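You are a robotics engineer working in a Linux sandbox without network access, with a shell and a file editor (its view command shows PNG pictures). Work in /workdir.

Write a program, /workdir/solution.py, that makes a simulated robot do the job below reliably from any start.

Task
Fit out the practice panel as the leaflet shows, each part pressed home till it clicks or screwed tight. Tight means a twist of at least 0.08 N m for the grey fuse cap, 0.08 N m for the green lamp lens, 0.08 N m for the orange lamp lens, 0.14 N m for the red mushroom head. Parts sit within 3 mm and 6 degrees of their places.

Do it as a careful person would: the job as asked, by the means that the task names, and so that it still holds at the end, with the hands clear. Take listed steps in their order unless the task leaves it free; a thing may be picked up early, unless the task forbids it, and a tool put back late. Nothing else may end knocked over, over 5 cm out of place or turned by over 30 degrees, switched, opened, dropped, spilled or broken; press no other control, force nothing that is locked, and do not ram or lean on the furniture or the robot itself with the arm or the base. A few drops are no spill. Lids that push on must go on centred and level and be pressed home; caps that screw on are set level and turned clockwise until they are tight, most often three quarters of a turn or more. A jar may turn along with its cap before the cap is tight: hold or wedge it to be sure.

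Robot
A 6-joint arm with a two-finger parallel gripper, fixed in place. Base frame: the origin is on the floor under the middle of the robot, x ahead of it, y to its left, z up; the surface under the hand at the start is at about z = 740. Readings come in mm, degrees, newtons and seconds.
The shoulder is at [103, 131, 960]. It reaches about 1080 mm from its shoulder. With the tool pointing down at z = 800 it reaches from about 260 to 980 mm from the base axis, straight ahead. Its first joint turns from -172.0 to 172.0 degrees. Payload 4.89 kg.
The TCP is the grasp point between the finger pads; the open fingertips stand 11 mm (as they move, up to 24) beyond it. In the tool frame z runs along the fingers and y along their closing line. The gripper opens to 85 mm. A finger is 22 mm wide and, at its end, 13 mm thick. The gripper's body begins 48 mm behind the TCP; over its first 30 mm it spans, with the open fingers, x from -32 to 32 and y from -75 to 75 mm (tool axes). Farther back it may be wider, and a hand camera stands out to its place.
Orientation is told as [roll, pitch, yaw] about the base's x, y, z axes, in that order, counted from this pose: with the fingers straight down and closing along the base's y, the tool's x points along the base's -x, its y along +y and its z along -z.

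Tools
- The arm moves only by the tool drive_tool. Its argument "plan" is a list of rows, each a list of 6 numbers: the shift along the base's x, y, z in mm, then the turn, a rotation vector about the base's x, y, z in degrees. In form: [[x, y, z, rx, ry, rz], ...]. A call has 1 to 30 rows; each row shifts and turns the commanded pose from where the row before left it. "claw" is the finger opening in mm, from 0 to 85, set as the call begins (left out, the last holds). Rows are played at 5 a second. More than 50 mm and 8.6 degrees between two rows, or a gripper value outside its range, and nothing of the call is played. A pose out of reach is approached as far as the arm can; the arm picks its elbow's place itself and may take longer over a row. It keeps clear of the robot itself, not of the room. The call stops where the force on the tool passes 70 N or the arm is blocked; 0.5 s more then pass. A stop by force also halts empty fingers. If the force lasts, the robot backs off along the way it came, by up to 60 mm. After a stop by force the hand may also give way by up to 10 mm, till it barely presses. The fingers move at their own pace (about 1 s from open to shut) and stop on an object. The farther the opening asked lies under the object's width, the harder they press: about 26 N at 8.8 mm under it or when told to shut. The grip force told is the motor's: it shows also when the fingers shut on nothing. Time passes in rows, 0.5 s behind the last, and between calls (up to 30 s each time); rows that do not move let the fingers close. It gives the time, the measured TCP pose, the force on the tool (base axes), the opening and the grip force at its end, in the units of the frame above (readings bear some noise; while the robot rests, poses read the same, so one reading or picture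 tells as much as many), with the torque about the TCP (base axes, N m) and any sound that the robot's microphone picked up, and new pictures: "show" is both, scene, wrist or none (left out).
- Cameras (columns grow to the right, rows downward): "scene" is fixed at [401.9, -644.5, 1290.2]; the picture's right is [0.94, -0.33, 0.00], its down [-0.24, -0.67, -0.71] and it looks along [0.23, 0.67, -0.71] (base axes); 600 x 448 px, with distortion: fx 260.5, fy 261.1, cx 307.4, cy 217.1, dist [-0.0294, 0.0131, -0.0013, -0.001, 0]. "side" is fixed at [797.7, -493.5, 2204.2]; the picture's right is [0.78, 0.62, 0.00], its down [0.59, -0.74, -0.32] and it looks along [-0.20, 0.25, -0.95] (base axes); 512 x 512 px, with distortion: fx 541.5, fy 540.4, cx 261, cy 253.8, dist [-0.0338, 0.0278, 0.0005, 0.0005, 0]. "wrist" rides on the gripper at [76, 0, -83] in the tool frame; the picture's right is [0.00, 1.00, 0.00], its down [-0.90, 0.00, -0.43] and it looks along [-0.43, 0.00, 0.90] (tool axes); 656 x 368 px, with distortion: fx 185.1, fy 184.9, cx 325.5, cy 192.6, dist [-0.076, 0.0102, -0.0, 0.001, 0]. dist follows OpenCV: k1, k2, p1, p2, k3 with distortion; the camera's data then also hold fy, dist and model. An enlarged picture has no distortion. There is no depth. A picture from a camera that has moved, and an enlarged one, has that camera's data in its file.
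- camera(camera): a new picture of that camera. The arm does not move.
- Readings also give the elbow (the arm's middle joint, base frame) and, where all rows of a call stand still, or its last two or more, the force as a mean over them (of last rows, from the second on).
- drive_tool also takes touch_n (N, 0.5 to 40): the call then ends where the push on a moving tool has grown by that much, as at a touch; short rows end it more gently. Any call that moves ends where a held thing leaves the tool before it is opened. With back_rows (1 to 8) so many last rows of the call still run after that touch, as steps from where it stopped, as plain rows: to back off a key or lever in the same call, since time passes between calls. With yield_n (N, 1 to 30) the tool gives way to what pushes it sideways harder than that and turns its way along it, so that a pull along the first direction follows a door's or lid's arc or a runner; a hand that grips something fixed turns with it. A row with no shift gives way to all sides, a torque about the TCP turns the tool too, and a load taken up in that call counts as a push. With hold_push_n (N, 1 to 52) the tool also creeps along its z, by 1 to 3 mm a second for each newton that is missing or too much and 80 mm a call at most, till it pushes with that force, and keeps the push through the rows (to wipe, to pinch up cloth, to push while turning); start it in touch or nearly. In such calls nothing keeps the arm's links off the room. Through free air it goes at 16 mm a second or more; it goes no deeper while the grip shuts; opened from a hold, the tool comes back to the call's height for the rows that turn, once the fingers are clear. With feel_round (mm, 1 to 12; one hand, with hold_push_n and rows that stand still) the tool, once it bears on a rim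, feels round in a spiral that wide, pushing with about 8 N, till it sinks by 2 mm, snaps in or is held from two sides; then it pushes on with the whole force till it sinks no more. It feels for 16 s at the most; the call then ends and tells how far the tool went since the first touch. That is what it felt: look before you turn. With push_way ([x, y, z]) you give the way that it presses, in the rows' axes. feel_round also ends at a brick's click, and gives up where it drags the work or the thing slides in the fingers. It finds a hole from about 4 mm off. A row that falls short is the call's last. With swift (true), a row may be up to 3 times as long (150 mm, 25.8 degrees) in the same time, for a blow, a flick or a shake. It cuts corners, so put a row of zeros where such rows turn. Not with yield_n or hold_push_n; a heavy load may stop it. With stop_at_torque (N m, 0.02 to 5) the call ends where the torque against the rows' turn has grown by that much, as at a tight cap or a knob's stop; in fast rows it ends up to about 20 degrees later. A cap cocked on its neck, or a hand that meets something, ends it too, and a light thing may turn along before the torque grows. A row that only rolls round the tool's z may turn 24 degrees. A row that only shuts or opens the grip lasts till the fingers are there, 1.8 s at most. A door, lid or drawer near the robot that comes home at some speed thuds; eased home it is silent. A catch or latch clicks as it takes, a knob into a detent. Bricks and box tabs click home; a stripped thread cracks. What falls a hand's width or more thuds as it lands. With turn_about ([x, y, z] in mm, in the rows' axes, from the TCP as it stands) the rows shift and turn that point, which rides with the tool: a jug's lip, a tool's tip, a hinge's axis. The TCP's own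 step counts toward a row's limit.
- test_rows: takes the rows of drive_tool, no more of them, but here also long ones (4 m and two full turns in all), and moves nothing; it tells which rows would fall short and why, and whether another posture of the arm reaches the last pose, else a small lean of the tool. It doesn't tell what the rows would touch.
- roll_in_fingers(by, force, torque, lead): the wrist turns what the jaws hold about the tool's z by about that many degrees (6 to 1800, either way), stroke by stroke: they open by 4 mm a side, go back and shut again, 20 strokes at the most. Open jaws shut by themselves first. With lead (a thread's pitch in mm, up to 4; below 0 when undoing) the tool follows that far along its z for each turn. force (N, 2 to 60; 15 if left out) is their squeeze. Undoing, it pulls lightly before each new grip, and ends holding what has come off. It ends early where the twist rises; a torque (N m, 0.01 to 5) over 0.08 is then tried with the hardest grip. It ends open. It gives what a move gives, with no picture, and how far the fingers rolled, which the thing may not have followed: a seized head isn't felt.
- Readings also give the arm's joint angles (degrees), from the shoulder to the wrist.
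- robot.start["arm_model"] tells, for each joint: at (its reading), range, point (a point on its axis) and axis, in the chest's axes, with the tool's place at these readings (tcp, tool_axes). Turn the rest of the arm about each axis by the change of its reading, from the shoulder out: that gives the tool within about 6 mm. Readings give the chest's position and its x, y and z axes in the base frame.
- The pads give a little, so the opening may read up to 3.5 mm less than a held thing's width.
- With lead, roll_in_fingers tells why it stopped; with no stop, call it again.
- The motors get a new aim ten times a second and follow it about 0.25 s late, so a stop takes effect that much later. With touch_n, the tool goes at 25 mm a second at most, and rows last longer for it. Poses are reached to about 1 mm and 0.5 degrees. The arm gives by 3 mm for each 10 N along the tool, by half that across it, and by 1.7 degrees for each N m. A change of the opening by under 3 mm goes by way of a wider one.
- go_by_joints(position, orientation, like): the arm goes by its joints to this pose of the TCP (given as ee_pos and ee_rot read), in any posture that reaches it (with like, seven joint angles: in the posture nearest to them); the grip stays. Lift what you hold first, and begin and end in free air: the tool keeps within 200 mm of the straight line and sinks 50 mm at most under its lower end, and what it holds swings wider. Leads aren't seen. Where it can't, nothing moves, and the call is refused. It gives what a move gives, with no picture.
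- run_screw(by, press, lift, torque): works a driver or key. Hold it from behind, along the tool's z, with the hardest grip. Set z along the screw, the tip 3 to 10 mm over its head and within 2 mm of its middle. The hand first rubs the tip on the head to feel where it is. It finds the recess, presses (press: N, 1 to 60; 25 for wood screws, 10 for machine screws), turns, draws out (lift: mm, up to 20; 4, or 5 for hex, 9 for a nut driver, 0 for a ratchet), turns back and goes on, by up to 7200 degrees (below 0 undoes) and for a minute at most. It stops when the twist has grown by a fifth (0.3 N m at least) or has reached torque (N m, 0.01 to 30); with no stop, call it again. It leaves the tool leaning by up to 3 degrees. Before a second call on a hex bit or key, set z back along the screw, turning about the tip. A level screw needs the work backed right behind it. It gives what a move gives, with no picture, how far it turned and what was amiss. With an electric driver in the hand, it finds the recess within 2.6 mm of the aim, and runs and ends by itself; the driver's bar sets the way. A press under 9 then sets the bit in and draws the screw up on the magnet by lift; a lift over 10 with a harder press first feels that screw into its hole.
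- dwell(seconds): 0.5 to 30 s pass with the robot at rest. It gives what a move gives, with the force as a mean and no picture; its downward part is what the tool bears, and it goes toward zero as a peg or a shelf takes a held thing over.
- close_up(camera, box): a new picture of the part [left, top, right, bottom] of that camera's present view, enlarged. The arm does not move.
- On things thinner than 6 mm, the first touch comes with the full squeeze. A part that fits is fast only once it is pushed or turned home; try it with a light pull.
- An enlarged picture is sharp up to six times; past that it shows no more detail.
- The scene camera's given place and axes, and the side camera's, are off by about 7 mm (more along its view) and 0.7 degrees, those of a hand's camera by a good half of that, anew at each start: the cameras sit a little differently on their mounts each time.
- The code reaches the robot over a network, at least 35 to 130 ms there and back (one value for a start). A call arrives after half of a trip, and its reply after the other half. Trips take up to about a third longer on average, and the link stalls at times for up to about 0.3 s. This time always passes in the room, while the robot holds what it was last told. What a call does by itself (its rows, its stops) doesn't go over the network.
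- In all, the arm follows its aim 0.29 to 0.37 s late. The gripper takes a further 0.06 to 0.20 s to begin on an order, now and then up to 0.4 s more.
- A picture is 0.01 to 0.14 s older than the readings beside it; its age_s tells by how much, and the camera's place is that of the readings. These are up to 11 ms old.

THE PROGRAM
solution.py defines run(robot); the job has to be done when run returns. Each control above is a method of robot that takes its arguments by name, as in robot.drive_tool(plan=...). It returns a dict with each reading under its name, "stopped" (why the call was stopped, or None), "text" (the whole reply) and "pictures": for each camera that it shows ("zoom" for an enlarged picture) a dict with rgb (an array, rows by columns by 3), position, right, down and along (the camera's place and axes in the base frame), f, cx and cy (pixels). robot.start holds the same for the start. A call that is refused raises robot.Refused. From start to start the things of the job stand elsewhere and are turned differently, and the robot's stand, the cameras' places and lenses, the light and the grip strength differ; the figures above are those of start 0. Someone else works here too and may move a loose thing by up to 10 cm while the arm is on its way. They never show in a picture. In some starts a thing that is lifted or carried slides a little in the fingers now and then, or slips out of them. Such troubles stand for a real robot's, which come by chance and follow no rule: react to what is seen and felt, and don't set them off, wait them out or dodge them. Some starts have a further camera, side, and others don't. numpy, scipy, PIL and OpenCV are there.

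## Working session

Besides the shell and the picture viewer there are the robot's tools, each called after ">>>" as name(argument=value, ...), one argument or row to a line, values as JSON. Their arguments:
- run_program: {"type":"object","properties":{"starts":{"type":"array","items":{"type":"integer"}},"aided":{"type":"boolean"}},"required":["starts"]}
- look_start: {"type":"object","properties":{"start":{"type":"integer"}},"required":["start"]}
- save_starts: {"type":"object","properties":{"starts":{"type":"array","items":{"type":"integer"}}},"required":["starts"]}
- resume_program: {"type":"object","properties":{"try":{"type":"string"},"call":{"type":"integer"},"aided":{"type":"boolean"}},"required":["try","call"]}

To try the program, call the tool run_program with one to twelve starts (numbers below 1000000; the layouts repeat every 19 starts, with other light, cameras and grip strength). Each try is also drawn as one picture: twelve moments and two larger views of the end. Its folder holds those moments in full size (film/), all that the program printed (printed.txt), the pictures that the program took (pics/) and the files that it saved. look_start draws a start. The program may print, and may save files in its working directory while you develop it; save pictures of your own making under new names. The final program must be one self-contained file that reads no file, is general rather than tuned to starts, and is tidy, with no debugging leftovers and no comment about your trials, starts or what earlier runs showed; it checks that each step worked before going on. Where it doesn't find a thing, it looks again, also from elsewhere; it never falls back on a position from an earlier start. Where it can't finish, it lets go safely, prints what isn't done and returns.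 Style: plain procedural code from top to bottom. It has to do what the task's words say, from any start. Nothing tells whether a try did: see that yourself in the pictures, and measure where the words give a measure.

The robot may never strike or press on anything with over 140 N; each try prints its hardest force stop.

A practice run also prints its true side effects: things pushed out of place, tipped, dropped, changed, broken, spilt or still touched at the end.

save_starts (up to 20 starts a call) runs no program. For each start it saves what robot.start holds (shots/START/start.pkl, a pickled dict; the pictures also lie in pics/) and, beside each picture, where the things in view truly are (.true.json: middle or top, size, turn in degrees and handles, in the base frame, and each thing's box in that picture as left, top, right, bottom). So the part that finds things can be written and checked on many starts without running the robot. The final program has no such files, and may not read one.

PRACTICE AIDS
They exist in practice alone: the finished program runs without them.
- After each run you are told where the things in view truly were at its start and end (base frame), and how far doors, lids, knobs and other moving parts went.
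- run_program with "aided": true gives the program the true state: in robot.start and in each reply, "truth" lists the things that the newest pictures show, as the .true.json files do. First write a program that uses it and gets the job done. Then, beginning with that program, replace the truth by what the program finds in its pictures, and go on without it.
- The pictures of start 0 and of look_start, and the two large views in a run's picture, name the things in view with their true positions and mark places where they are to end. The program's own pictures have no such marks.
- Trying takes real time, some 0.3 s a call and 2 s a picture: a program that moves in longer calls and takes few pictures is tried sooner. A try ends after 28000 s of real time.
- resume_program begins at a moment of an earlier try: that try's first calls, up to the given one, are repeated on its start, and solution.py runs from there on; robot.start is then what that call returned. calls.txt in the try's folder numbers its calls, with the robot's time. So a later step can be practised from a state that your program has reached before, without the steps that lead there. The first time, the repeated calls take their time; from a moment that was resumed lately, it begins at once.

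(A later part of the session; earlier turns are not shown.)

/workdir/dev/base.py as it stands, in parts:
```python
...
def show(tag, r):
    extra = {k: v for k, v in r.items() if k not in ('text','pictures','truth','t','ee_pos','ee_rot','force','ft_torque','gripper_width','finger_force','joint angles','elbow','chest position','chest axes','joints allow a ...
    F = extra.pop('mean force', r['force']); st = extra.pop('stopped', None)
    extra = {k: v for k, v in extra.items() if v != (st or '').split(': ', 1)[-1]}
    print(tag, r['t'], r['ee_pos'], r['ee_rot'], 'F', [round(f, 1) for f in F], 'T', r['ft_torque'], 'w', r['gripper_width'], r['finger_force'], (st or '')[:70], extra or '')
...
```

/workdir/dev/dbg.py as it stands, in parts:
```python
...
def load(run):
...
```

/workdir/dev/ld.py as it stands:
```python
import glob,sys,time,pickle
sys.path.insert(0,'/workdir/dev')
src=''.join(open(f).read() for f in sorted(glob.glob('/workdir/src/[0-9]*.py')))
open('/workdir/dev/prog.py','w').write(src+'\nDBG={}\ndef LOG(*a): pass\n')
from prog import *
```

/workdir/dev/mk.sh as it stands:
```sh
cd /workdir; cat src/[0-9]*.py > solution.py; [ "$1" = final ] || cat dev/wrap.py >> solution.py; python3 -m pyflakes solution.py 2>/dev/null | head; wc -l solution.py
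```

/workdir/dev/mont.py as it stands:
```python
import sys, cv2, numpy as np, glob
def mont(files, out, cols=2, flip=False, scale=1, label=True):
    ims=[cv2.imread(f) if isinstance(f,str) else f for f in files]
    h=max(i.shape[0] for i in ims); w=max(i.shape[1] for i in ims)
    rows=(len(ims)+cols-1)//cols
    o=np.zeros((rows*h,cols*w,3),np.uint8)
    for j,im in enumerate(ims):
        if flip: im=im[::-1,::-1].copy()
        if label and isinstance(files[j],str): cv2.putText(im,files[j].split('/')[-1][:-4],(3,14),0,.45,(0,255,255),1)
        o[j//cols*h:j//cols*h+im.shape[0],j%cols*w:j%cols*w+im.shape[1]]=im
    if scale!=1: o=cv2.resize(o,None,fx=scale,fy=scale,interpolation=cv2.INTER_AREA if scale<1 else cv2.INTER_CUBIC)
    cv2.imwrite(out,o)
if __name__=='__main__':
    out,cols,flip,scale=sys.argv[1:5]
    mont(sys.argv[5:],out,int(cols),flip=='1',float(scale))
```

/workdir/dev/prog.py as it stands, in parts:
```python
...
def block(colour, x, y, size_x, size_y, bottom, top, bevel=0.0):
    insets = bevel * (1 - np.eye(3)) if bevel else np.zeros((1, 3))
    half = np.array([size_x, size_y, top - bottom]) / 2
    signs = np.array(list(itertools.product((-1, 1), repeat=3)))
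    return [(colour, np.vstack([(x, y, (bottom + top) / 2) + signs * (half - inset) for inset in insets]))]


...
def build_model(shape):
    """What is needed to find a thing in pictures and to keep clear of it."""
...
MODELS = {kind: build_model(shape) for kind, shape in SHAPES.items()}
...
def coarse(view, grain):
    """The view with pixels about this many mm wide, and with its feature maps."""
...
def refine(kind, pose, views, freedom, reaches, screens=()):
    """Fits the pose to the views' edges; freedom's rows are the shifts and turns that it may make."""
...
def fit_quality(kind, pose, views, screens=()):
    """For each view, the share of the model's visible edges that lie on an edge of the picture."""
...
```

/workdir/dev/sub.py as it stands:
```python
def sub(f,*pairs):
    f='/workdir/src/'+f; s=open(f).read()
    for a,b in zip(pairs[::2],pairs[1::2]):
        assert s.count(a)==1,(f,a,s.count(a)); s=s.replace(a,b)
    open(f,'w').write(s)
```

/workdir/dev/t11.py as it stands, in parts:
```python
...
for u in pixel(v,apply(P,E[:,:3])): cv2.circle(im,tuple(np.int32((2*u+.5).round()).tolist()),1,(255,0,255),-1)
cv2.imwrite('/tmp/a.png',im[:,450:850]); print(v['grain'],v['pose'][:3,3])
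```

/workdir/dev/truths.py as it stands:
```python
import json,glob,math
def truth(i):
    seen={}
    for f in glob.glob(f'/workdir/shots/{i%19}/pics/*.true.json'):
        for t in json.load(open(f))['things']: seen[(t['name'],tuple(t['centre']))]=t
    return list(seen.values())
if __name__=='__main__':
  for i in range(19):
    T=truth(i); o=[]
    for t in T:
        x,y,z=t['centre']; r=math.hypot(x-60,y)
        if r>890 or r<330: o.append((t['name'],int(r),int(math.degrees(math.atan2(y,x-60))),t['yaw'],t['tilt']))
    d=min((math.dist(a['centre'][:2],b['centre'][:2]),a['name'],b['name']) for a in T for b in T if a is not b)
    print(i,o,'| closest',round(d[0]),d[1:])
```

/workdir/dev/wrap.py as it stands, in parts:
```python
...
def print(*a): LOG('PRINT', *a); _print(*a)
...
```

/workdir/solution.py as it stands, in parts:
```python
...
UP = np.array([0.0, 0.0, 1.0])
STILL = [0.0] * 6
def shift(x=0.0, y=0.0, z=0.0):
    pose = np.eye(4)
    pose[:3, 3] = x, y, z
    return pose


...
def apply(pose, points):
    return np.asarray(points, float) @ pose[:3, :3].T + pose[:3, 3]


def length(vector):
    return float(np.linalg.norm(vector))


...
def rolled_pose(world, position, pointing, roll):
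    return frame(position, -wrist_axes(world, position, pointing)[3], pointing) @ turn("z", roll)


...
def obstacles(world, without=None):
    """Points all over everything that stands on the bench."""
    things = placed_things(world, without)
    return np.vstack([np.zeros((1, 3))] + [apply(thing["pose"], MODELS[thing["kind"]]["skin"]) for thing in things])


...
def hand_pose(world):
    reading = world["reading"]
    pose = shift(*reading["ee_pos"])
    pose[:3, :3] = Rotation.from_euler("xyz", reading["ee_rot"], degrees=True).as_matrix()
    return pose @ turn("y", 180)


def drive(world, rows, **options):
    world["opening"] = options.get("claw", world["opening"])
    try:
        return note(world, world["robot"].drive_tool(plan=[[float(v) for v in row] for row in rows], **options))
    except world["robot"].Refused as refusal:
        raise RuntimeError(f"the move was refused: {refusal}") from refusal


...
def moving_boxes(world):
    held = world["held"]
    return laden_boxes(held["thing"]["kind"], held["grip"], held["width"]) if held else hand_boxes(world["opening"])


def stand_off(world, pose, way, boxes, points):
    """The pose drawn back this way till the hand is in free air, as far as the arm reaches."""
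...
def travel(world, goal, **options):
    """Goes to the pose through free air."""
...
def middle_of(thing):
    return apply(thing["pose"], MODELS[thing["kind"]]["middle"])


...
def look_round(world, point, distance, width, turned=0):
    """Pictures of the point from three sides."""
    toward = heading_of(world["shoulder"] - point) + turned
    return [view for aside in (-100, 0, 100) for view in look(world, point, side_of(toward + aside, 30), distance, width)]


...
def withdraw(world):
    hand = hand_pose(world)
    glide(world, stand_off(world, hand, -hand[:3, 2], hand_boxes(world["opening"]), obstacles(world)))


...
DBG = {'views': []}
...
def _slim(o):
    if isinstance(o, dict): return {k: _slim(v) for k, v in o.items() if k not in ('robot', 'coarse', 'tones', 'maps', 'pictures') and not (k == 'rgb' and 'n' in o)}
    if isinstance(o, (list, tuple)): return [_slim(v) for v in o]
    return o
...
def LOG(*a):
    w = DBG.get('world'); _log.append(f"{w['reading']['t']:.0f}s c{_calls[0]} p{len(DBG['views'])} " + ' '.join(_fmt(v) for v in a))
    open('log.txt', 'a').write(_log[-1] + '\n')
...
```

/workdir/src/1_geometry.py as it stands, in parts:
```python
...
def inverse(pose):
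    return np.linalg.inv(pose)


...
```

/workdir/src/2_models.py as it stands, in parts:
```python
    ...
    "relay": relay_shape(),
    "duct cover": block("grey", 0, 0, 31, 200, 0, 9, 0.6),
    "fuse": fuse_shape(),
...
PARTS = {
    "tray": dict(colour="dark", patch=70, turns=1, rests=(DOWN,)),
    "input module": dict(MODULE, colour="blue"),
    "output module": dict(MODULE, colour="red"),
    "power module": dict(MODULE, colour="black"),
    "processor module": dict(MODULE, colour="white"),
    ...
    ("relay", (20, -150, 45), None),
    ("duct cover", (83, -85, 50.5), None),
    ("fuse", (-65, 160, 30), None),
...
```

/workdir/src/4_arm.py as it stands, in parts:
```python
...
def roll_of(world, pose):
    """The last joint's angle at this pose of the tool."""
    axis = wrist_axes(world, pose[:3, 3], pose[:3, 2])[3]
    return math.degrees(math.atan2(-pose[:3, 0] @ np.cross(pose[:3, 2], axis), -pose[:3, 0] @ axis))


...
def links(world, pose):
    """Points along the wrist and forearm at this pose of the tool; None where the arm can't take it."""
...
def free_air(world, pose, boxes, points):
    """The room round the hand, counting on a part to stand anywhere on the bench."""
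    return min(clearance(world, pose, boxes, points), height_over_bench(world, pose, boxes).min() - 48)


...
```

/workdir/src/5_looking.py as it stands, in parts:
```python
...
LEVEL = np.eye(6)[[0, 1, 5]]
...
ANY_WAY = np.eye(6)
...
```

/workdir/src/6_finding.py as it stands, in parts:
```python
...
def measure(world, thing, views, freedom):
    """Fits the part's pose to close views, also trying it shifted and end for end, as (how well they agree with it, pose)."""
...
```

```bash
cd /workdir; grep -v ' roll ' runs/019_start16/log.txt | cut -c1-220 | awk '/grasp processor/ {f=1} /grasp output/ {f=0} f'; echo; for s in 18 14 15 16 17 10; do echo == $s; grep -v ' roll ' runs/019_start$s/log.txt | cut -c1-200 | awk '/grasp duct cover/ {f=1} /grasp fuse/ {f=0} f' | grep -v "hover\|gripped"; done; grep -c "press " runs/019*/log.txt; grep -h "feel_round" runs/019*/log.txt | cut -c1-150
```

```text
213s c88 p31 grasp processor module [625.43 475.70 740.06] 56 68.00
215s c90 p32 hover 0.69 [0.03 -0.61 0.00 0.00 0.00 0.03]
226s c96 p32 gripped 56.10 25.00 [1.00 0.20 -0.30] [0.53 0.21 0.28 0.01 -0.22 -0.13]
226s c97 p32   ! drive_tool stopped in row 5: the held thing left the tool; the commanded pose is now the measured one None [625.40 476.20 865.60] [-0.60 0.10 0.30] 0.10
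228s c97 p32 PRINT processor module: it slipped out of the fingers
248s c104 p35 search False [[0.25 processor module] [0.31 processor module] [0.60 processor module] [0.58 processor module]] [[504.91 500.84 755.06] [0.00 -1.00 0.00]]
248s c104 p35 shift processor module [504.91 500.84 755.06] [0.00 -1.00 0.00] 56 56 68.00 50.00
264s c106 p36 hover 0.45 [-0.02 -0.64 0.00 0.00 0.00 0.07]
264s c106 p36 PRINT processor module: it isn't where it was seen
273s c113 p39 search False [[0.66 processor module]] [[504.00 499.58 755.06] [0.00 1.00 0.00]]
273s c113 p39 shift processor module [504.00 499.58 755.06] [0.00 1.00 0.00] 56 56 68.00 50.00
281s c115 p40 hover 0.63 [-0.18 0.55 0.00 0.00 0.00 0.15]
295s c121 p40 gripped 55.90 26.20 [-0.30 -0.20 -0.70] [-0.45 0.84 0.35 -0.09 0.22 -0.17]
297s c123 p40   ! drive_tool stopped in row 23: the held thing left the tool; the commanded pose is now the measured one thud [611.90 472.70 900.50] [-0.60 0.50 -0.60] 0.10
303s c123 p40 PRINT processor module: it slipped out of the fingers
315s c130 p43 search False [[0.36 processor module] [0.66 processor module]] [[639.48 582.32 755.06] [0.00 1.00 0.00]]
315s c130 p43 shift processor module [639.48 582.32 755.06] [0.00 1.00 0.00] 56 56 63.00 0.00
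327s c132 p44 hover 0.66 [0.01 0.35 0.00 112.81 140.27 -0.00]
327s c132 p44 PRINT processor module: it lies otherwise than it seemed to
329s c133 p44 shift processor module [639.65 582.54 755.06] [0.00 -1.00 0.00] 56 56 63.00 0.00
331s c135 p45 hover 0.68 [0.32 -0.00 0.00 0.00 0.00 0.03]
343s c141 p45 gripped 55.90 25.10 [0.60 0.70 0.80] [0.23 -0.05 0.18 -0.01 0.14 -0.22]
348s c144 p46 grip 45 0.41 0.44 -0.30 0.54 [-0.41 -0.01 0.88] 55.90
351s c146 p46   ! drive_tool stopped in row 14: the force on the tool changed by as much as was asked; the commanded pose now lies on the r None [623.50 477.40 763.20] [-0.30 -0.20 0.00] 55.90
354s c146 p46 down [-0.30 -0.20 0.00] [1.49 0.67 0.40 -0.10 -0.17 0.00]
357s c148 p46 shift processor module [626.49 475.67 755.06] [-0.00 -1.00 0.00] 56 56 68.00 50.00
360s c150 p47 hover 0.66 [0.01 0.12 0.00 0.00 -0.00 -0.14]
374s c156 p47 gripped 56.00 25.90 [0.30 0.10 0.40] [-0.45 -0.19 -0.55 0.07 -0.27 0.07]
382s c159 p48 grip 47 0.50 0.51 -0.09 0.56 [-0.34 0.59 0.61] 56.00
385s c161 p48   ! drive_tool stopped in row 14: the force on the tool changed by as much as was asked; the commanded pose now lies on the r None [620.00 470.00 780.70] [0.90 0.30 1.00] 56.00
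388s c161 p48 down [0.90 0.30 1.00] [0.40 -1.88 0.26 0.27 0.15 -0.34]
391s c163 p48 grasp processor module [625.40 473.12 740.06] 56 68.00
393s c165 p49 hover 0.72 [0.31 -0.04 0.00 0.00 0.00 -0.49]
405s c171 p49 gripped 55.80 25.70 [-0.10 0.00 -0.90] [-0.71 -0.58 0.18 -0.00 0.00 -0.01]
410s c174 p50 grip 49 0.52 0.54 -0.25 0.55 [-0.09 0.22 -0.13] 55.80
419s c179 p50   ! drive_tool None snap [678.10 294.40 818.30] [-0.60 0.50 23.00] 55.80
422s c179 p50 push {'yield_n': 2} -1.50 [0.01 0.46 0.10 -0.00 -0.31] snap [-0.60 0.50 23.00]
426s c181 p50 grasp input module [709.89 513.24 740.06] 56 68.00
430s c183 p51 hover 0.53 [6.96 12.91 0.00 0.00 0.00 -3.67]
430s c183 p51 PRINT input module: it lies otherwise than it seemed to
432s c184 p51 grasp input module [716.84 526.16 740.06] 56 68.00
434s c186 p52 hover 0.74 [0.50 2.40 0.00 0.00 0.00 0.05]
446s c192 p52 gripped 56.10 25.90 [0.40 -0.10 0.00] [-0.14 0.04 0.18 0.39 -0.07 0.33]
452s c195 p53 grip 52 0.64 0.65 0.09 0.65 [0.74 -0.08 0.69] 56.10
460s c200 p53   ! drive_tool None snap [678.10 245.00 818.30] [0.10 -0.90 23.00] 56.10
464s c200 p53 push {'yield_n': 2} -1.50 [0.09 0.01 0.30 -0.20 0.39] snap [0.10 -0.90 23.00]

== 18
497s c218 p46 grasp duct cover [786.54 321.70 740.33] 31 43.00
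523s c229 p48 grip 47 0.74 0.79 1.75 0.80 [0.32 -1.51 0.38] 30.90
534s c234 p48 push {'yield_n': 2} 2.35 [-0.02 0.10 -0.10 -0.20 -0.02] None [0.90 0.10 7.90]
534s c235 p49 grip 48 0.72 0.74 -0.88 0.77 [4.62 0.18 -1.03] 30.90
534s c236 p49   ! drive_tool stopped in row 12: it sank and bears again, or is held from two sides; the commanded pose is now the measured  None [696.40 44.40 816.20] [-1.80 1.20 0.90] 30.90
542s c236 p49 push {'feel_round': 2.5} 2.35 [0.38 -0.80 0.00 0.20 -0.32] None [-1.80 1.20 0.90]
542s c237 p50 grip 49 0.71 0.72 -0.86 0.75 [0.83 0.65 -0.08] 30.90
549s c242 p50   ! drive_tool stopped in row 12: it sank and bears again, or is held from two sides; the commanded pose is now the measured  None [695.60 44.50 816.40] [1.80 0.30 0.80] 30.90
557s c242 p50 push {'feel_round': 4} 2.55 [-0.42 -0.70 -0.10 -0.10 -0.12] None [1.80 0.30 0.80]
557s c243 p51 grip 50 0.73 0.75 -0.83 0.77 [0.69 0.58 0.03] 30.90
557s c243 p51 PRINT duct cover: it won't go into its seat
565s c246 p52 grip 51 0.78 0.81 -0.86 0.85 [0.95 1.13 -0.46] 30.90
568s c248 p52   ! drive_tool stopped in row 13: the force on the tool changed by as much as was asked; the commanded pose now lies on the r None [699.30 450.80 764.80] [-0.60 0.10 0.20] 30.90
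572s c248 p52 down [-0.60 0.10 0.20] [-0.47 0.93 1.45 0.00 -0.00 0.10]
575s c250 p52 grasp duct cover [699.53 450.93 740.33] 31 43.00
595s c261 p54 grip 53 0.72 0.77 1.47 0.79 [0.13 -1.35 0.26] 30.90
606s c266 p54 push {'yield_n': 2} 2.17 [0.68 -0.08 -0.00 0.20 -0.02] None [-1.90 -1.40 10.50]
606s c267 p55 grip 54 0.74 0.74 -0.12 0.77 [4.49 -0.48 -0.85] 30.90
606s c268 p55   ! drive_tool stopped in row 12: it sank and bears again, or is held from two sides; the commanded pose is now the measured  None [695.60 43.90 815.90] [2.30 0.80 0.70] 30.90
613s c268 p55 push {'feel_round': 2.5} 1.97 [-0.42 -0.18 -0.00 0.20 -0.02] None [2.30 0.80 0.70]
613s c269 p56 grip 55 0.75 0.76 -0.26 0.78 [0.38 0.35 -0.04] 30.90
624s c275 p56   ! drive_tool None snap [696.40 44.90 823.40] [-10.00 1.20 36.40] 0.00
627s c275 p56 press 36 0 -0.48 snap [-10.00 1.20 36.40] None
== 14
470s c216 p45 grasp duct cover [706.72 403.71 740.10] 31 43.00
491s c227 p47 grip 46 0.68 0.69 1.57 0.70 [-0.24 -1.82 0.72] 31.20
500s c230 p47 push {'yield_n': 2} 0.79 [0.50 0.03 -0.00 0.30 -0.00] None [-0.60 0.40 9.40]
500s c231 p48 grip 47 0.71 0.71 0.60 0.73 [4.66 -1.11 -0.78] 30.70
500s c232 p48   ! drive_tool None snap [696.20 -4.90 815.40] [0.10 -0.10 0.30] 38.80
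== 15
495s c232 p47 grasp duct cover [793.38 55.55 740.11] 31 43.00
512s c243 p49 grip 48 0.68 0.70 1.49 0.73 [1.12 -1.38 -1.10] 30.70
523s c248 p49 push {'yield_n': 2} 0.60 [0.58 -0.88 -0.00 0.10 -0.00] None [-2.50 0.60 9.10]
523s c249 p50 grip 49 0.69 0.69 0.65 0.76 [1.05 0.61 1.11] 30.70
533s c255 p50   ! drive_tool None snap [693.60 -5.20 823.30] [-10.00 2.40 36.20] 0.10
537s c255 p50 press 36 0 -0.36 snap [-10.00 2.40 36.20] None
== 16
714s c325 p68 grasp duct cover [674.71 525.38 740.06] 31 43.00
734s c336 p70 grip 69 0.62 0.63 0.68 0.64 [0.98 0.81 -1.26] 30.70
745s c341 p70 push {'yield_n': 2} 3.90 [0.42 -0.32 -0.80 -0.30 0.29] None [0.80 -0.30 9.10]
745s c342 p71 grip 70 0.58 0.62 -1.77 0.70 [0.52 -0.09 -2.38] 30.70
745s c343 p71   ! drive_tool stopped in row 12: it sank and bears again, or is held from two sides; the commanded pose is now the measured  None [746.10 95.80 815.80] [-1.00 -1.60 0.30] 30.70
755s c343 p71 push {'feel_round': 2.5} 0.80 [0.32 1.08 0.60 -0.30 0.09] None [-1.00 -1.60 0.30]
755s c344 p72 grip 71 0.64 0.64 -0.21 0.70 [0.27 -0.36 -1.16] 30.70
765s c350 p72   ! drive_tool None snap [745.30 94.80 823.20] [-9.70 0.40 35.30] 0.10
769s c350 p72 press 36 0 -0.41 snap [-9.70 0.40 35.30] None
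== 17
483s c223 p49 grasp duct cover [832.24 413.48 740.29] 31 43.00
509s c234 p51 grip 50 0.72 0.78 1.04 0.79 [0.77 -0.46 -0.57] 31.00
520s c239 p51 push {'yield_n': 2} 1.74 [0.30 -0.14 0.00 -0.10 0.00] None [0.00 -0.60 9.00]
520s c240 p52 grip 51 0.71 0.72 0.43 0.73 [0.49 -0.25 -0.03] 31.00
520s c241 p52   ! drive_tool None snap [696.10 -55.10 816.70] [-0.60 0.50 0.20] 39.50
== 10
483s c225 p49 grasp duct cover [688.00 494.17 740.29] 31 43.00
506s c236 p51 grip 50 0.76 0.81 1.22 0.82 [0.09 -1.11 -0.15] 30.70
518s c241 p51 push {'yield_n': 2} 1.72 [0.22 0.74 -0.10 -0.30 0.02] None [0.60 0.80 10.40]
518s c242 p52 grip 51 0.80 0.80 -0.08 0.80 [0.12 0.23 -0.08] 30.70
518s c243 p52   ! drive_tool None snap [646.10 44.80 815.20] [0.30 0.80 0.30] 39.20
runs/019_start10/log.txt:0
runs/019_start14/log.txt:0
runs/019_start15/log.txt:1
runs/019_start16/log.txt:1
runs/019_start17/log.txt:0
runs/019_start18/log.txt:1
576s c262 p55 push {'feel_round': 2.5} 0.44 [-2.39 -1.40 1.28 -1.31 0.13] None [2.80 0.00 4.90]
681s c310 p66 push {'feel_round': 2.5} 0.73 [1.02 0.46 -0.10 0.40 0.49] snap [0.60 0.70 -0.60]
755s c343 p71 push {'feel_round': 2.5} 0.80 [0.32 1.08 0.60 -0.30 0.09] None [-1.00 -1.60 0.30]
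459s c198 p44 push {'feel_round': 2.5} 1.05 [-0.52 1.11 -1.10 -0.20 0.49] snap [-0.60 1.10 2.00]
542s c236 p49 push {'feel_round': 2.5} 2.35 [0.38 -0.80 0.00 0.20 -0.32] None [-1.80 1.20 0.90]
557s c242 p50 push {'feel_round': 4} 2.55 [-0.42 -0.70 -0.10 -0.10 -0.12] None [1.80 0.30 0.80]
613s c268 p55 push {'feel_round': 2.5} 1.97 [-0.42 -0.18 -0.00 0.20 -0.02] None [2.30 0.80 0.70]
```

```bash
cd /workdir; python3 - <<'E'
import json,glob
f=glob.glob('/workdir/shots/4/pics/*side.true.json') or glob.glob('/workdir/shots/4/pics/*.true.json')
T=json.load(open(f[0])); print([t for t in T['things'] if t['tilt']>5][:1])
E
cat > dev/t14.py <<'E'
from dbg import *
import re,prog
V=[]
for run in sorted(glob.glob('runs/019*'))+['runs/016_start4','runs/016_start6','runs/016_start7','runs/016_start12']:
    D=load(run[5:])
    v=[v for v in D['views'] if v.get('held',[0])[0]=='duct cover'][0]
    h=D['views'][v['n']-1]; g=inverse(v['hand'])@v['held'][1]
    t=[t for t in D['first'] if t['kind']=='duct cover'][0]
    D['world']['things']=[]
    q,P=measure(D['world'],t,[h],LEVEL)
    if q>.8: V.append((h,P,v,v['held'][1]))
for W,L,H in ((31,200,9),(31.3,200,9),(31,200,10),(31,200,9.6),(31.3,201,9)):
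    MODELS['duct cover']=build_model(block("grey", 0, 0, W, L, 0, H, 0.6)); o=[]
    for h,P,v,Q in V:
        p=refine('duct cover',P,[coarse(h,.1)],ANY_WAY[:3],(3,2)); q=refine('duct cover',Q,[coarse(v,.1)],ANY_WAY[:3],(4,3,2)); q1=refine('duct cover',Q,[coarse(v,.1)],ANY_WAY[[2]],(4,3,2))
        o.append(((p-P)[2,3],(q-Q)[2,3],(q1-Q)[2,3],fit_quality('duct cover',p,[coarse(h,.1)])[0],fit_quality('duct cover',q,[coarse(v,.1)])[0]))
    print(W,L,H,np.mean(o,0),np.std(o,0))
E
python3 dev/t14.py
```

```text
[{'name': 'clear relay', 'centre': [690.0, -436.0, 754.0], 'size': [21.0, 28.0, 41.0], 'yaw': 20.0, 'tilt': 90, 'foot_top_z': [740.0, 768.0], 'box': [236, 419, 249, 438]}]
31 200 9 [0.41 1.09 1.21 0.87 0.8 ] [0.32 0.16 0.31 0.02 0.03]
31.3 200 9 [0.1  0.75 0.75 0.86 0.79] [0.35 0.33 0.2  0.02 0.02]
31 200 10 [-0.6   0.09  0.21  0.87  0.8 ] [0.31 0.16 0.3  0.02 0.03]
31 200 9.6 [-0.2   0.48  0.61  0.87  0.79] [0.32 0.15 0.3  0.02 0.03]
31.3 201 9 [-0.57  0.44  0.5   0.87  0.8 ] [0.35 0.22 0.17 0.02 0.03]
```

```bash
cd /workdir; python3 - <<'E'
import sys; sys.path.insert(0,'dev')
from sub import sub
sub('2_models.py','31, 200, 0, 9, 0.6)','31, 200, 0, 9.5, 0.6)','(83, -85, 50.5)','(83, -85, 51)')
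E
cat > dev/dropper.py <<'E'

# ======== drop data collection
_fit = fit_held_part
DBG['drops'] = []
_rng = np.random.default_rng()
def fit_held_part(world, seat):
    held = world['held']; thing = held['thing']; kind = thing['kind']
    if _rng.random() < (0.35 if 'module' in kind else 0.25) and 'lead' not in PARTS[kind]:
        return _fit(world, seat)
    panel = world['panel']['pose']
    for _ in range(200):
        p = apply(panel, (_rng.uniform(-90, 90), _rng.uniform(-190, 190), 0))
        if all(length((p - middle_of(t))[:2]) > 55 for t in world['things'] if t.get('dropped')): break
    tool = rolled_pose(world, p + UP * 125, -UP, _rng.uniform(-120, 120))
    tool = stand_off(world, shift(z=-45) @ tool, UP, moving_boxes(world), obstacles(world))
    travel(world, tool)
    world['held'] = None
    drive(world, [STILL] * 6, claw=85)
    last = hand_pose(world)[:3, 3]
    withdraw(world)
    views = look_round(world, np.r_[last[:2], world['bench'] + 20], 340, 480)
    T = world['robot'].camera(camera='wrist')['truth'] + world['robot'].camera(camera='scene')['truth']
    DBG['drops'].append(dict(kind=kind, last=last, views=_slim(views), truth=T, things=[dict(t) for t in world['things']], index=[t is thing for t in world['things']].index(True)))
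    word = {'relay': 'relay', 'duct cover': 'duct', 'fuse': 'white fuse', 'fuse cap': 'cap', 'mushroom head': 'mush'}.get(kind, kind.replace('lens', 'lamp'))
    c = [t for t in T if word in t['name']]
    t = min(c, key=lambda t: length((t['centre'] - last)[:2])) if c else {'centre': last - 60 * UP}
    LOG('DROP', kind, last, t)
    thing.update(pose=shift(*(t['centre'] - MODELS[kind]['middle'])), fitted=True, dropped=True)
STEPS = [(a, b, None) for a, b, c in STEPS]
def do_step(world, kind, seat, _d=do_step):
    return _d(world, kind, seat)
E
python3 - <<'E'
s=open('/workdir/dev/dropper.py').read()
s=s.replace("and 'lead' not in PARTS[kind]:","and 'lead' not in PARTS[kind] and 'terminal' not in kind and all(length((seat[:3, 3] - middle_of(t))[:2]) > (75 if kind != 'duct cover' else 130) for t in world['things'] if t.get('dropped')):")
open('/workdir/dev/dropper.py','w').write(s)
E
sh dev/mk.sh; cat dev/dropper.py >> solution.py; python3 -m pyflakes solution.py; python3 -c "import solution"
```

```text
1669 solution.py
python3.13: No module named pyflakes
```

>>> run_program(
  starts=[14,15,17,18],
  aided=true,
)

```text
start 14: the program ran to its end; ended at 1165 s after 576 calls; force stops 0; side effects: cp output on the floor; cp green plug on the floor; cp orange plug on the floor; picture: runs/020_start14/film.png
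truly, at the start (base frame, mm): white fuse middle [497.0, -152.0, 759.0], turned 128.0 degrees; white fuse middle [553.0, -194.0, 759.0], turned 110.0 degrees; black power module middle [485.0, 373.0, 769.0], turned -170.0 degrees; white processor module middle [569.0, 507.0, 769.0], turned -101.0 degrees; blue input module middle [797.0, 310.0, 772.0], turned -31.0 degrees; red output module middle [553.0, 584.0, 772.0], turned 36.0 degrees; green terminal block middle [538.0, -333.0, 752.0], turned 42.0 degrees; orange terminal block middle [596.0, -238.0, 752.0], turned -81.0 degrees; clear relay middle [880.0, -294.0, 760.0], turned -111.0 degrees; clear relay middle [820.0, -48.0, 760.0], turned 80.0 degrees; clear relay middle [804.0, -176.0, 760.0], turned -146.0 degrees; grey fuse cap middle [739.0, -45.0, 754.0], turned -19.0 degrees; grey fuse cap middle [805.0, -416.0, 754.0], turned 32.0 degrees; green lamp lens middle [479.0, 82.0, 751.0], turned -89.0 degrees; orange lamp lens middle [466.0, -108.0, 751.0], turned 56.0 degrees; red mushroom head middle [586.0, -418.0, 754.0], turned -178.0 degrees
truly, at the end (base frame, mm): white fuse middle [654.0, 54.0, 775.0], turned -99.0 degrees; white fuse middle [841.0, 104.0, 745.0], turned 89.0 degrees; black power module middle [564.0, -82.0, 801.0], turned 144.0 degrees; white processor module middle [568.0, 206.0, 798.0], turned -132.0 degrees; blue input module middle [628.0, 124.0, 799.0], turned -176.0 degrees; red output module middle [687.0, 200.0, 15.0], turned 155.0 degrees; green terminal block middle [214.0, 249.0, 15.0], turned -99.0 degrees; orange terminal block middle [223.0, 94.0, 15.0], turned 128.0 degrees; clear relay middle [643.0, -68.0, 802.0], turned 17.0 degrees; clear relay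 middle [633.0, 30.0, 806.0], turned 90.0 degrees; clear relay middle [536.0, 135.0, 780.0], turned 150.0 degrees; grey fuse cap middle [656.0, 60.0, 794.0], turned -154.0 degrees; grey fuse cap middle [570.0, 60.0, 783.0], turned 65.0 degrees; green lamp lens middle [555.0, -15.0, 781.0], turned 113.0 degrees; orange lamp lens middle [509.0, -16.0, 781.0], turned 123.0 degrees; red mushroom head middle [800.0, 348.0, 754.0], turned 69.0 degrees
relay: it slipped out of the fingers
relay: it isn't where it was seen
Not done: mushroom head
real 1509 cpu 229 pics 121

start 15: the program ran to its end; ended at 1670 s after 870 calls; force stops 0; side effects: cp fuse1 on the floor; picture: runs/020_start15/film.png
truly, at the start (base frame, mm): white fuse middle [706.0, -222.0, 765.0], turned -45.0 degrees; white fuse middle [468.0, 1.0, 759.0], turned 112.0 degrees; black power module middle [691.0, 387.0, 769.0], turned -49.0 degrees; white processor module middle [779.0, 359.0, 769.0], turned 171.0 degrees; blue input module middle [714.0, 319.0, 772.0], turned -104.0 degrees; red output module middle [566.0, 372.0, 772.0], turned 141.0 degrees; green terminal block middle [697.0, -334.0, 758.0], turned 129.0 degrees; orange terminal block middle [554.0, -241.0, 752.0], turned -70.0 degrees; clear relay middle [813.0, -345.0, 760.0], turned 23.0 degrees; clear relay middle [822.0, -116.0, 760.0], turned -104.0 degrees; clear relay middle [768.0, -128.0, 760.0], turned -159.0 degrees; grey fuse cap middle [461.0, -158.0, 754.0], turned -30.0 degrees; grey fuse cap middle [758.0, -81.0, 754.0], turned 93.0 degrees; green lamp lens middle [664.0, -402.0, 751.0], turned 75.0 degrees; orange lamp lens middle [474.0, -367.0, 751.0], turned -167.0 degrees; red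 mushroom head middle [537.0, -323.0, 754.0], turned -148.0 degrees
truly, at the end (base frame, mm): white fuse middle [520.0, 133.0, 775.0], turned 33.0 degrees; white fuse middle [333.0, 32.0, 5.0], turned 165.0 degrees; black power module middle [662.0, 2.0, 811.0], turned 180.0 degrees; white processor module middle [628.0, 195.0, 799.0], turned -90.0 degrees; blue input module middle [210.0, -43.0, 74.0], turned 63.0 degrees; red output module middle [628.0, 95.0, 802.0], turned -90.0 degrees; green terminal block middle [583.0, -84.0, 778.0], turned 2.0 degrees; orange terminal block middle [696.0, 69.0, 800.0], turned -1.0 degrees; clear relay middle [623.0, -169.0, 750.0], turned -91.0 degrees; clear relay middle [698.0, 399.0, 760.0], turned 30.0 degrees; clear relay middle [463.0, -39.0, 750.0], turned 84.0 degrees; grey fuse cap middle [719.0, -155.0, 753.0], turned 75.0 degrees; grey fuse cap middle [681.0, 373.0, 753.0], turned -172.0 degrees; green lamp lens middle [575.0, 132.0, 781.0], turned 29.0 degrees; orange lamp lens middle [579.0, 40.0, 781.0], turned 128.0 degrees; red mushroom head middle [643.0, 189.0, 840.0], turned -132.0 degrees
relay: it slipped out of the fingers
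relay: it slipped out of the fingers
fuse: it isn't where it was seen
A view is left out: the hand fell short of its goal
fuse: the hand can't get hold of it
fuse: the hand can't get hold of it
fuse: the hand can't get hold of it
fuse: the hand can't get hold of it
fuse: the hand can't get hold of it
fuse: the hand can't get hold of it
fuse: the hand can't get hold of it
fuse: the hand can't get hold of it
fuse: the hand can't get hold of it
fuse: it isn't where it was seen
fuse: it is nowhere to be seen
Not done: relay, duct cover, fuse
real 2216 cpu 304 pics 201

start 17: the program ran to its end; ended at 1481 s after 695 calls; force stops 0; side effects: cp lid on the floor; picture: runs/020_start17/film.png
truly, at the start (base frame, mm): white fuse middle [488.0, -255.0, 759.0], turned 126.0 degrees; white fuse middle [835.0, -367.0, 759.0], turned -94.0 degrees; black power module middle [569.0, 511.0, 769.0], turned 98.0 degrees; white processor module middle [719.0, 316.0, 769.0], turned -24.0 degrees; blue input module middle [565.0, 382.0, 772.0], turned -9.0 degrees; red output module middle [541.0, 307.0, 772.0], turned 93.0 degrees; green terminal block middle [532.0, -447.0, 752.0], turned -15.0 degrees; orange terminal block middle [764.0, 49.0, 752.0], turned -44.0 degrees; clear relay middle [763.0, -85.0, 760.0], turned -178.0 degrees; clear relay middle [613.0, -525.0, 760.0], turned -139.0 degrees; clear relay middle [564.0, -234.0, 760.0], turned -122.0 degrees; grey fuse cap middle [859.0, -309.0, 754.0], turned -112.0 degrees; grey fuse cap middle [787.0, -189.0, 754.0], turned 154.0 degrees; green lamp lens middle [488.0, -209.0, 751.0], turned 8.0 degrees; orange lamp lens middle [523.0, -330.0, 751.0], turned 68.0 degrees; red mushroom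 head middle [580.0, -368.0, 754.0], turned -83.0 degrees
truly, at the end (base frame, mm): white fuse middle [486.0, 12.0, 745.0], turned -2.0 degrees; white fuse middle [698.0, 35.0, 795.0], turned -120.0 degrees; black power module middle [628.0, 195.0, 799.0], turned -90.0 degrees; white processor module middle [628.0, 145.0, 799.0], turned -90.0 degrees; blue input module middle [628.0, 95.0, 802.0], turned -90.0 degrees; red output module middle [628.0, 45.0, 802.0], turned -90.0 degrees; green terminal block middle [582.0, 146.0, 782.0], turned -18.0 degrees; orange terminal block middle [480.0, -53.0, 748.0], turned 128.0 degrees; clear relay middle [633.0, -20.0, 806.0], turned 90.0 degrees; clear relay middle [633.0, -120.0, 806.0], turned -90.0 degrees; clear relay middle [587.0, -52.0, 784.0], turned 179.0 degrees; grey fuse cap middle [839.0, 219.0, 753.0], turned -23.0 degrees; grey fuse cap middle [621.0, 43.0, 848.0], turned -172.0 degrees; green lamp lens middle [615.0, 272.0, 755.0], turned 48.0 degrees; orange lamp lens middle [575.0, 375.0, 751.0], turned -54.0 degrees; red mushroom head middle [698.0, 350.0, 754.0], turned 161.0 degrees
Not done: mushroom head, orange lens
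real 1923 cpu 324 pics 123

start 18: the program ran to its end; ended at 2515 s after 1038 calls; force stops 0; side effects: cp output on the floor; picture: runs/020_start18/film.png
truly, at the start (base frame, mm): white fuse middle [547.0, -360.0, 759.0], turned -172.0 degrees; white fuse middle [461.0, -23.0, 759.0], turned -106.0 degrees; black power module middle [611.0, 430.0, 769.0], turned 141.0 degrees; white processor module middle [815.0, 478.0, 769.0], turned 9.0 degrees; blue input module middle [745.0, 539.0, 772.0], turned 17.0 degrees; red output module middle [833.0, 89.0, 772.0], turned 154.0 degrees; green terminal block middle [822.0, -1.0, 752.0], turned -126.0 degrees; orange terminal block middle [697.0, -381.0, 752.0], turned 75.0 degrees; clear relay middle [529.0, -176.0, 760.0], turned -119.0 degrees; clear relay middle [485.0, -351.0, 760.0], turned 3.0 degrees; clear relay middle [898.0, -201.0, 760.0], turned -67.0 degrees; grey fuse cap middle [588.0, -200.0, 754.0], turned 38.0 degrees; grey fuse cap middle [789.0, -84.0, 754.0], turned -39.0 degrees; green lamp lens middle [518.0, -116.0, 751.0], turned -137.0 degrees; orange lamp lens middle [581.0, -137.0, 751.0], turned 108.0 degrees; red mushroom head middle [544.0, -278.0, 754.0], turned -138.0 degrees
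truly, at the end (base frame, mm): white fuse middle [547.0, -360.0, 759.0], turned -172.0 degrees; white fuse middle [700.0, 450.0, 759.0], turned -125.0 degrees; black power module middle [628.0, 295.0, 799.0], turned -90.0 degrees; white processor module middle [582.0, 41.0, 794.0], turned 180.0 degrees; blue input module middle [606.0, -174.0, 768.0], turned 54.0 degrees; red output module middle [456.0, 1374.0, 15.0], turned -115.0 degrees; green terminal block middle [609.0, -118.0, 752.0], turned -68.0 degrees; orange terminal block middle [696.0, 77.0, 788.0], turned -178.0 degrees; clear relay middle [684.0, 168.0, 789.0], turned -86.0 degrees; clear relay middle [462.0, -43.0, 750.0], turned -32.0 degrees; clear relay middle [583.0, 122.0, 784.0], turned 24.0 degrees; grey fuse cap middle [799.0, 375.0, 754.0], turned 38.0 degrees; grey fuse cap middle [876.0, -149.0, 754.0], turned -60.0 degrees; green lamp lens middle [518.0, -116.0, 751.0], turned -137.0 degrees; orange lamp lens middle [500.0, -250.0, 751.0], turned -77.0 degrees; red mushroom head middle [665.0, 49.0, 798.0], turned 144.0 degrees
output module: it slipped out of the fingers
relay: it isn't where it was seen
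fuse: it isn't where it was seen
fuse: the fingers met something on their way down
fuse: the fingers met something on their way down
fuse cap: it lies otherwise than it seemed to
fuse cap: the fingers met something on their way down
orange lens: it isn't where it was seen
orange lens: the fingers met something on their way down
orange lens: the fingers met something on their way down
orange lens: it lies otherwise than it seemed to
orange lens: no clear way for the hand
orange lens: no clear way for the hand
orange lens: no clear way for the hand
orange lens: no clear way for the hand
orange lens: no clear way for the hand
orange lens: no clear way for the hand
orange lens: no clear way for the hand
green lens: no clear way for the hand
green lens: no clear way for the hand
green lens: no clear way for the hand
green lens: no clear way for the hand
green lens: no clear way for the hand
green lens: no clear way for the hand
green lens: no clear way for the hand
green lens: no clear way for the hand
green lens: no clear way for the hand
green lens: no clear way for the hand
green lens: no clear way for the hand
green lens: no clear way for the hand
Stopped: no clear way for the hand
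Not done: fuse, fuse, fuse cap, fuse cap, orange lens, green lens
real 3108 cpu 845 pics 192
```

```bash
cd /workdir; for s in 14 15 17 18; do echo == $s; grep -B3 -A3 "left the tool" runs/020_start$s/log.txt | cut -c1-230;  done; grep -h DROP runs/020_start1[47]/log.txt | sed "s/'size.*'yaw'/yaw/; s/, 'foot.*//; s/{'name': '[a-z ]*', 'centre'://" | cut -c1-150
```

```text
== 14
408s c212 p57 grasp relay [879.86 -294.13 740.11] 28 40.00
413s c214 p58 hover 0.60 [0.51 0.06 0.00 0.00 0.00 0.75]
422s c219 p58 gripped 28.00 42.30 [0.50 0.40 0.10] [-0.27 0.07 -0.09 -0.04 -0.09 0.40]
424s c221 p58   ! drive_tool stopped in row 10: the held thing left the tool; the commanded pose is now the measured one None [681.50 -136.50 861.70] [0.10 0.10 -0.90] 0.10
427s c221 p58 PRINT relay: it slipped out of the fingers
435s c228 p61 search False [[0.72 relay]] [[788.29 -221.49 760.61] [0.00 0.00 1.00]]
435s c228 p61 grasp relay [788.29 -221.49 740.11] 21 33.00
== 15
506s c253 p60 hover 0.76 [0.62 0.20 0.00 0.00 0.00 0.13]
516s c258 p60 gripped 28.10 41.10 [0.10 -0.20 0.30] [0.26 0.06 -0.09 -0.23 -0.16 -0.03]
518s c259 p60 PRINT relay: it slipped out of the fingers
518s c260 p60   ! drive_tool stopped in row 1: the held thing left the tool; the commanded pose is now the measured one None [873.00 -149.30 852.90] [-0.90 0.20 -1.20] 0.10
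536s c266 p63 search False [[0.68 relay]] [[871.91 -150.37 760.60] [0.00 0.00 1.00]]
536s c266 p63 shift relay [871.91 -150.37 760.60] [0.00 0.00 1.00] 28 28 40.00 0.00
545s c268 p64 hover 0.76 [0.28 0.07 0.00 0.00 0.00 -0.75]
--
720s c371 p77 shift relay [876.89 -149.74 760.60] [0.00 0.00 1.00] 28 28 40.00 0.00
722s c373 p78 hover 0.77 [-0.60 -0.03 0.00 0.00 0.00 0.02]
731s c378 p78 gripped 28.10 41.00 [-0.10 0.60 1.00] [-0.18 0.97 0.11 0.23 0.16 -0.02]
731s c379 p78   ! drive_tool stopped in row 5: the held thing left the tool; the commanded pose is now the measured one None [876.50 -148.00 851.70] [0.00 0.20 -0.20] 0.00
733s c379 p78 PRINT relay: it slipped out of the fingers
753s c386 p81 search False [[0.70 relay]] [[875.35 -148.39 760.60] [0.00 0.00 1.00]]
753s c386 p81 grasp relay [875.35 -148.39 740.10] 28 40.00
== 17
== 18
249s c113 p37 grasp output module [833.60 88.96 740.28] 56 68.00
253s c115 p38 hover 0.72 [-0.06 -0.02 0.00 0.00 0.00 -0.08]
266s c121 p38 gripped 56.00 38.90 [0.20 -0.20 -0.30] [0.25 -0.04 -0.84 0.36 0.27 -0.00]
268s c123 p38   ! drive_tool stopped in row 12: the held thing left the tool; the commanded pose is now the measured one thud [719.40 120.60 892.70] [-0.60 -1.10 -1.00] 0.00
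271s c123 p38 PRINT output module: it slipped out of the fingers
280s c130 p41 search False [[0.73 output module]] [[777.75 105.48 772.28] [0.00 0.00 1.00]]
280s c130 p41 grasp output module [777.75 105.48 740.28] 56 68.00
177s c74 p31 DROP power module [586.60 -47.20 864.60]  [564.0, -82.0, 801.0], yaw: 144.0, 'tilt': 90
209s c94 p35 DROP processor module [587.90 219.60 864.60]  [568.0, 206.0, 798.0], yaw: -131.0, 'tilt': 75
243s c114 p39 DROP input module [648.10 164.00 866.70]  [628.0, 123.0, 799.0], yaw: 132.0, 'tilt': 90
277s c134 p43 DROP output module [678.50 0.10 882.00]  [687.0, 200.0, 15.0], yaw: 155.0, 'tilt': 90
310s c154 p47 DROP green terminal block [525.80 96.50 865.10]  [214.0, 249.0, 15.0], yaw: -99.0, 'tilt': 90
341s c174 p51 DROP orange terminal block [526.90 91.40 865.00]  [222.0, 94.0, 15.0], yaw: 129.0, 'tilt': 38
408s c212 p57 DROP relay [570.70 104.90 878.90]  [536.0, 135.0, 780.0], yaw: 150.0, 'tilt': 90
491s c257 p69 DROP relay [694.10 -87.40 864.50]  [643.0, -68.0, 802.0], yaw: 17.0, 'tilt': 90
525s c277 p73 DROP duct cover [625.50 241.40 880.60] {'centre': array([625.5, 241.4, 820.6])}
563s c297 p77 DROP fuse [669.20 53.20 894.50]  [654.0, 55.0, 775.0], yaw: -99.0, 'tilt': 90
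596s c317 p81 DROP fuse [698.10 106.80 879.40]  [654.0, 55.0, 775.0], yaw: -99.0, 'tilt': 90
627s c337 p85 DROP fuse cap [574.20 89.40 881.00]  [656.0, 60.0, 794.0], yaw: -154.0, 'tilt': 96
660s c357 p89 DROP fuse cap [573.70 59.00 865.80]  [570.0, 60.0, 783.0], yaw: 65.0, 'tilt': 90
1128s c555 p117 DROP orange lens [524.80 -15.60 863.70]  [509.0, -16.0, 781.0], yaw: 123.0, 'tilt': 0
1161s c575 p121 DROP green lens [619.00 -17.80 879.30]  [555.0, -15.0, 781.0], yaw: 113.0, 'tilt': 180
332s c144 p39 DROP green terminal block [583.00 146.70 897.30]  [582.0, 146.0, 782.0], yaw: -18.0, 'tilt': 0
362s c164 p43 DROP orange terminal block [543.60 -93.30 867.50]  [474.0, -52.0, 748.0], yaw: 146.0, 'tilt': 90
426s c202 p49 DROP relay [575.80 -66.10 866.30]  [587.0, -52.0, 784.0], yaw: 179.0, 'tilt': 90
497s c240 p55 DROP duct cover [532.60 -113.70 867.40] {'centre': array([ 532.6, -113.7,  807.4])}
529s c260 p59 DROP fuse [621.40 86.00 911.20]  [486.0, 12.0, 745.0], yaw: -2.0, 'tilt': 90
557s c277 p63 DROP fuse [662.70 56.90 911.90]  [698.0, 35.0, 795.0], yaw: -120.0, 'tilt': 136
587s c297 p67 DROP fuse cap [621.00 42.70 892.60]  [621.0, 43.0, 848.0], yaw: -172.0, 'tilt': 0
620s c317 p71 DROP fuse cap [670.80 205.40 892.40]  [839.0, 219.0, 753.0], yaw: -23.0, 'tilt': 90
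1478s c694 p123 DROP green lens [600.30 214.70 879.70]  [615.0, 272.0, 755.0], yaw: 48.0, 'tilt': 90
```

```bash
cd /workdir; grep -B12 -m1 "no clear way" runs/020_start18/log.txt | cut -c1-220; python3 - <<'E'
import sys; sys.path.insert(0,'dev')
from dbg import *
D=load('020_start18'); w=D['world']; print(w['reading']['ee_pos'],w['reading']['ee_rot'],w['reading']['joint angles'],w['opening']); h=hand_pose(w); print(links(w,h),roll_of(w,h),free_air(w,h,moving_boxes(w),obstacles(w)))
ims=[]
for run in ('020_start14','020_start15','020_start18'):
    D=load(run)
    for d in D['drops'][:3]:
        im=d['views'][0]['rgb'][...,::-1].copy(); cv2.putText(im,d['kind'],(3,14),0,.5,(0,255,255),1); ims.append(im)
mont(ims,'/tmp/a.png',3)
E
```

```text
2285s c994 p186 PRINT orange lens: the fingers met something on their way down
2294s c1001 p189 search False [[0.51 orange lens]] [[565.54 -136.77 755.32] [-1.00 0.00 0.00]]
2294s c1001 p189 shift orange lens [565.54 -136.77 755.32] [-1.00 0.00 0.00] 30 30 37.00 0.00
2301s c1003 p190 hover 0.46 [-1.07 0.42 0.00 0.00 0.00 4.59]
2312s c1009 p190 gripped 30.00 39.50 [-0.80 0.40 0.30] [1.14 -0.52 0.75 0.14 -0.18 -0.00]
2320s c1012 p191 grip 190 0.30 0.52 -2.27 0.53 [-11.67 14.85 -22.91] 30.00
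2323s c1014 p191   ! drive_tool stopped in row 15: the force on the tool changed by as much as was asked; the commanded pose now lies on the r None [501.50 -250.20 767.30] [0.10 0.00 -0.10] 30.00
2327s c1014 p191 down [0.10 0.00 -0.10] [0.35 0.20 -2.27 -0.03 -0.09 0.10]
2330s c1016 p191 shift orange lens [500.35 -249.80 755.32] [-1.00 0.00 0.00] 30 30 42.00 30.00
2337s c1018 p192 hover 0.49 [-9.42 2.51 0.00 0.00 0.00 -3.17]
2337s c1018 p192 PRINT orange lens: it lies otherwise than it seemed to
2339s c1019 p192 shift orange lens [491.17 -246.70 755.32] [-1.00 0.00 0.00] 30 30 42.00 30.00
2339s c1019 p192 PRINT orange lens: no clear way for the hand
[233.4, -160.3, 1253.3] [0.8, -30.1, -20.1] [-147.3, -54.1, 0.0, 96.9, 22.9, 67.0, -131.5] 42.0
None -131.79796725012574 -100.0
```

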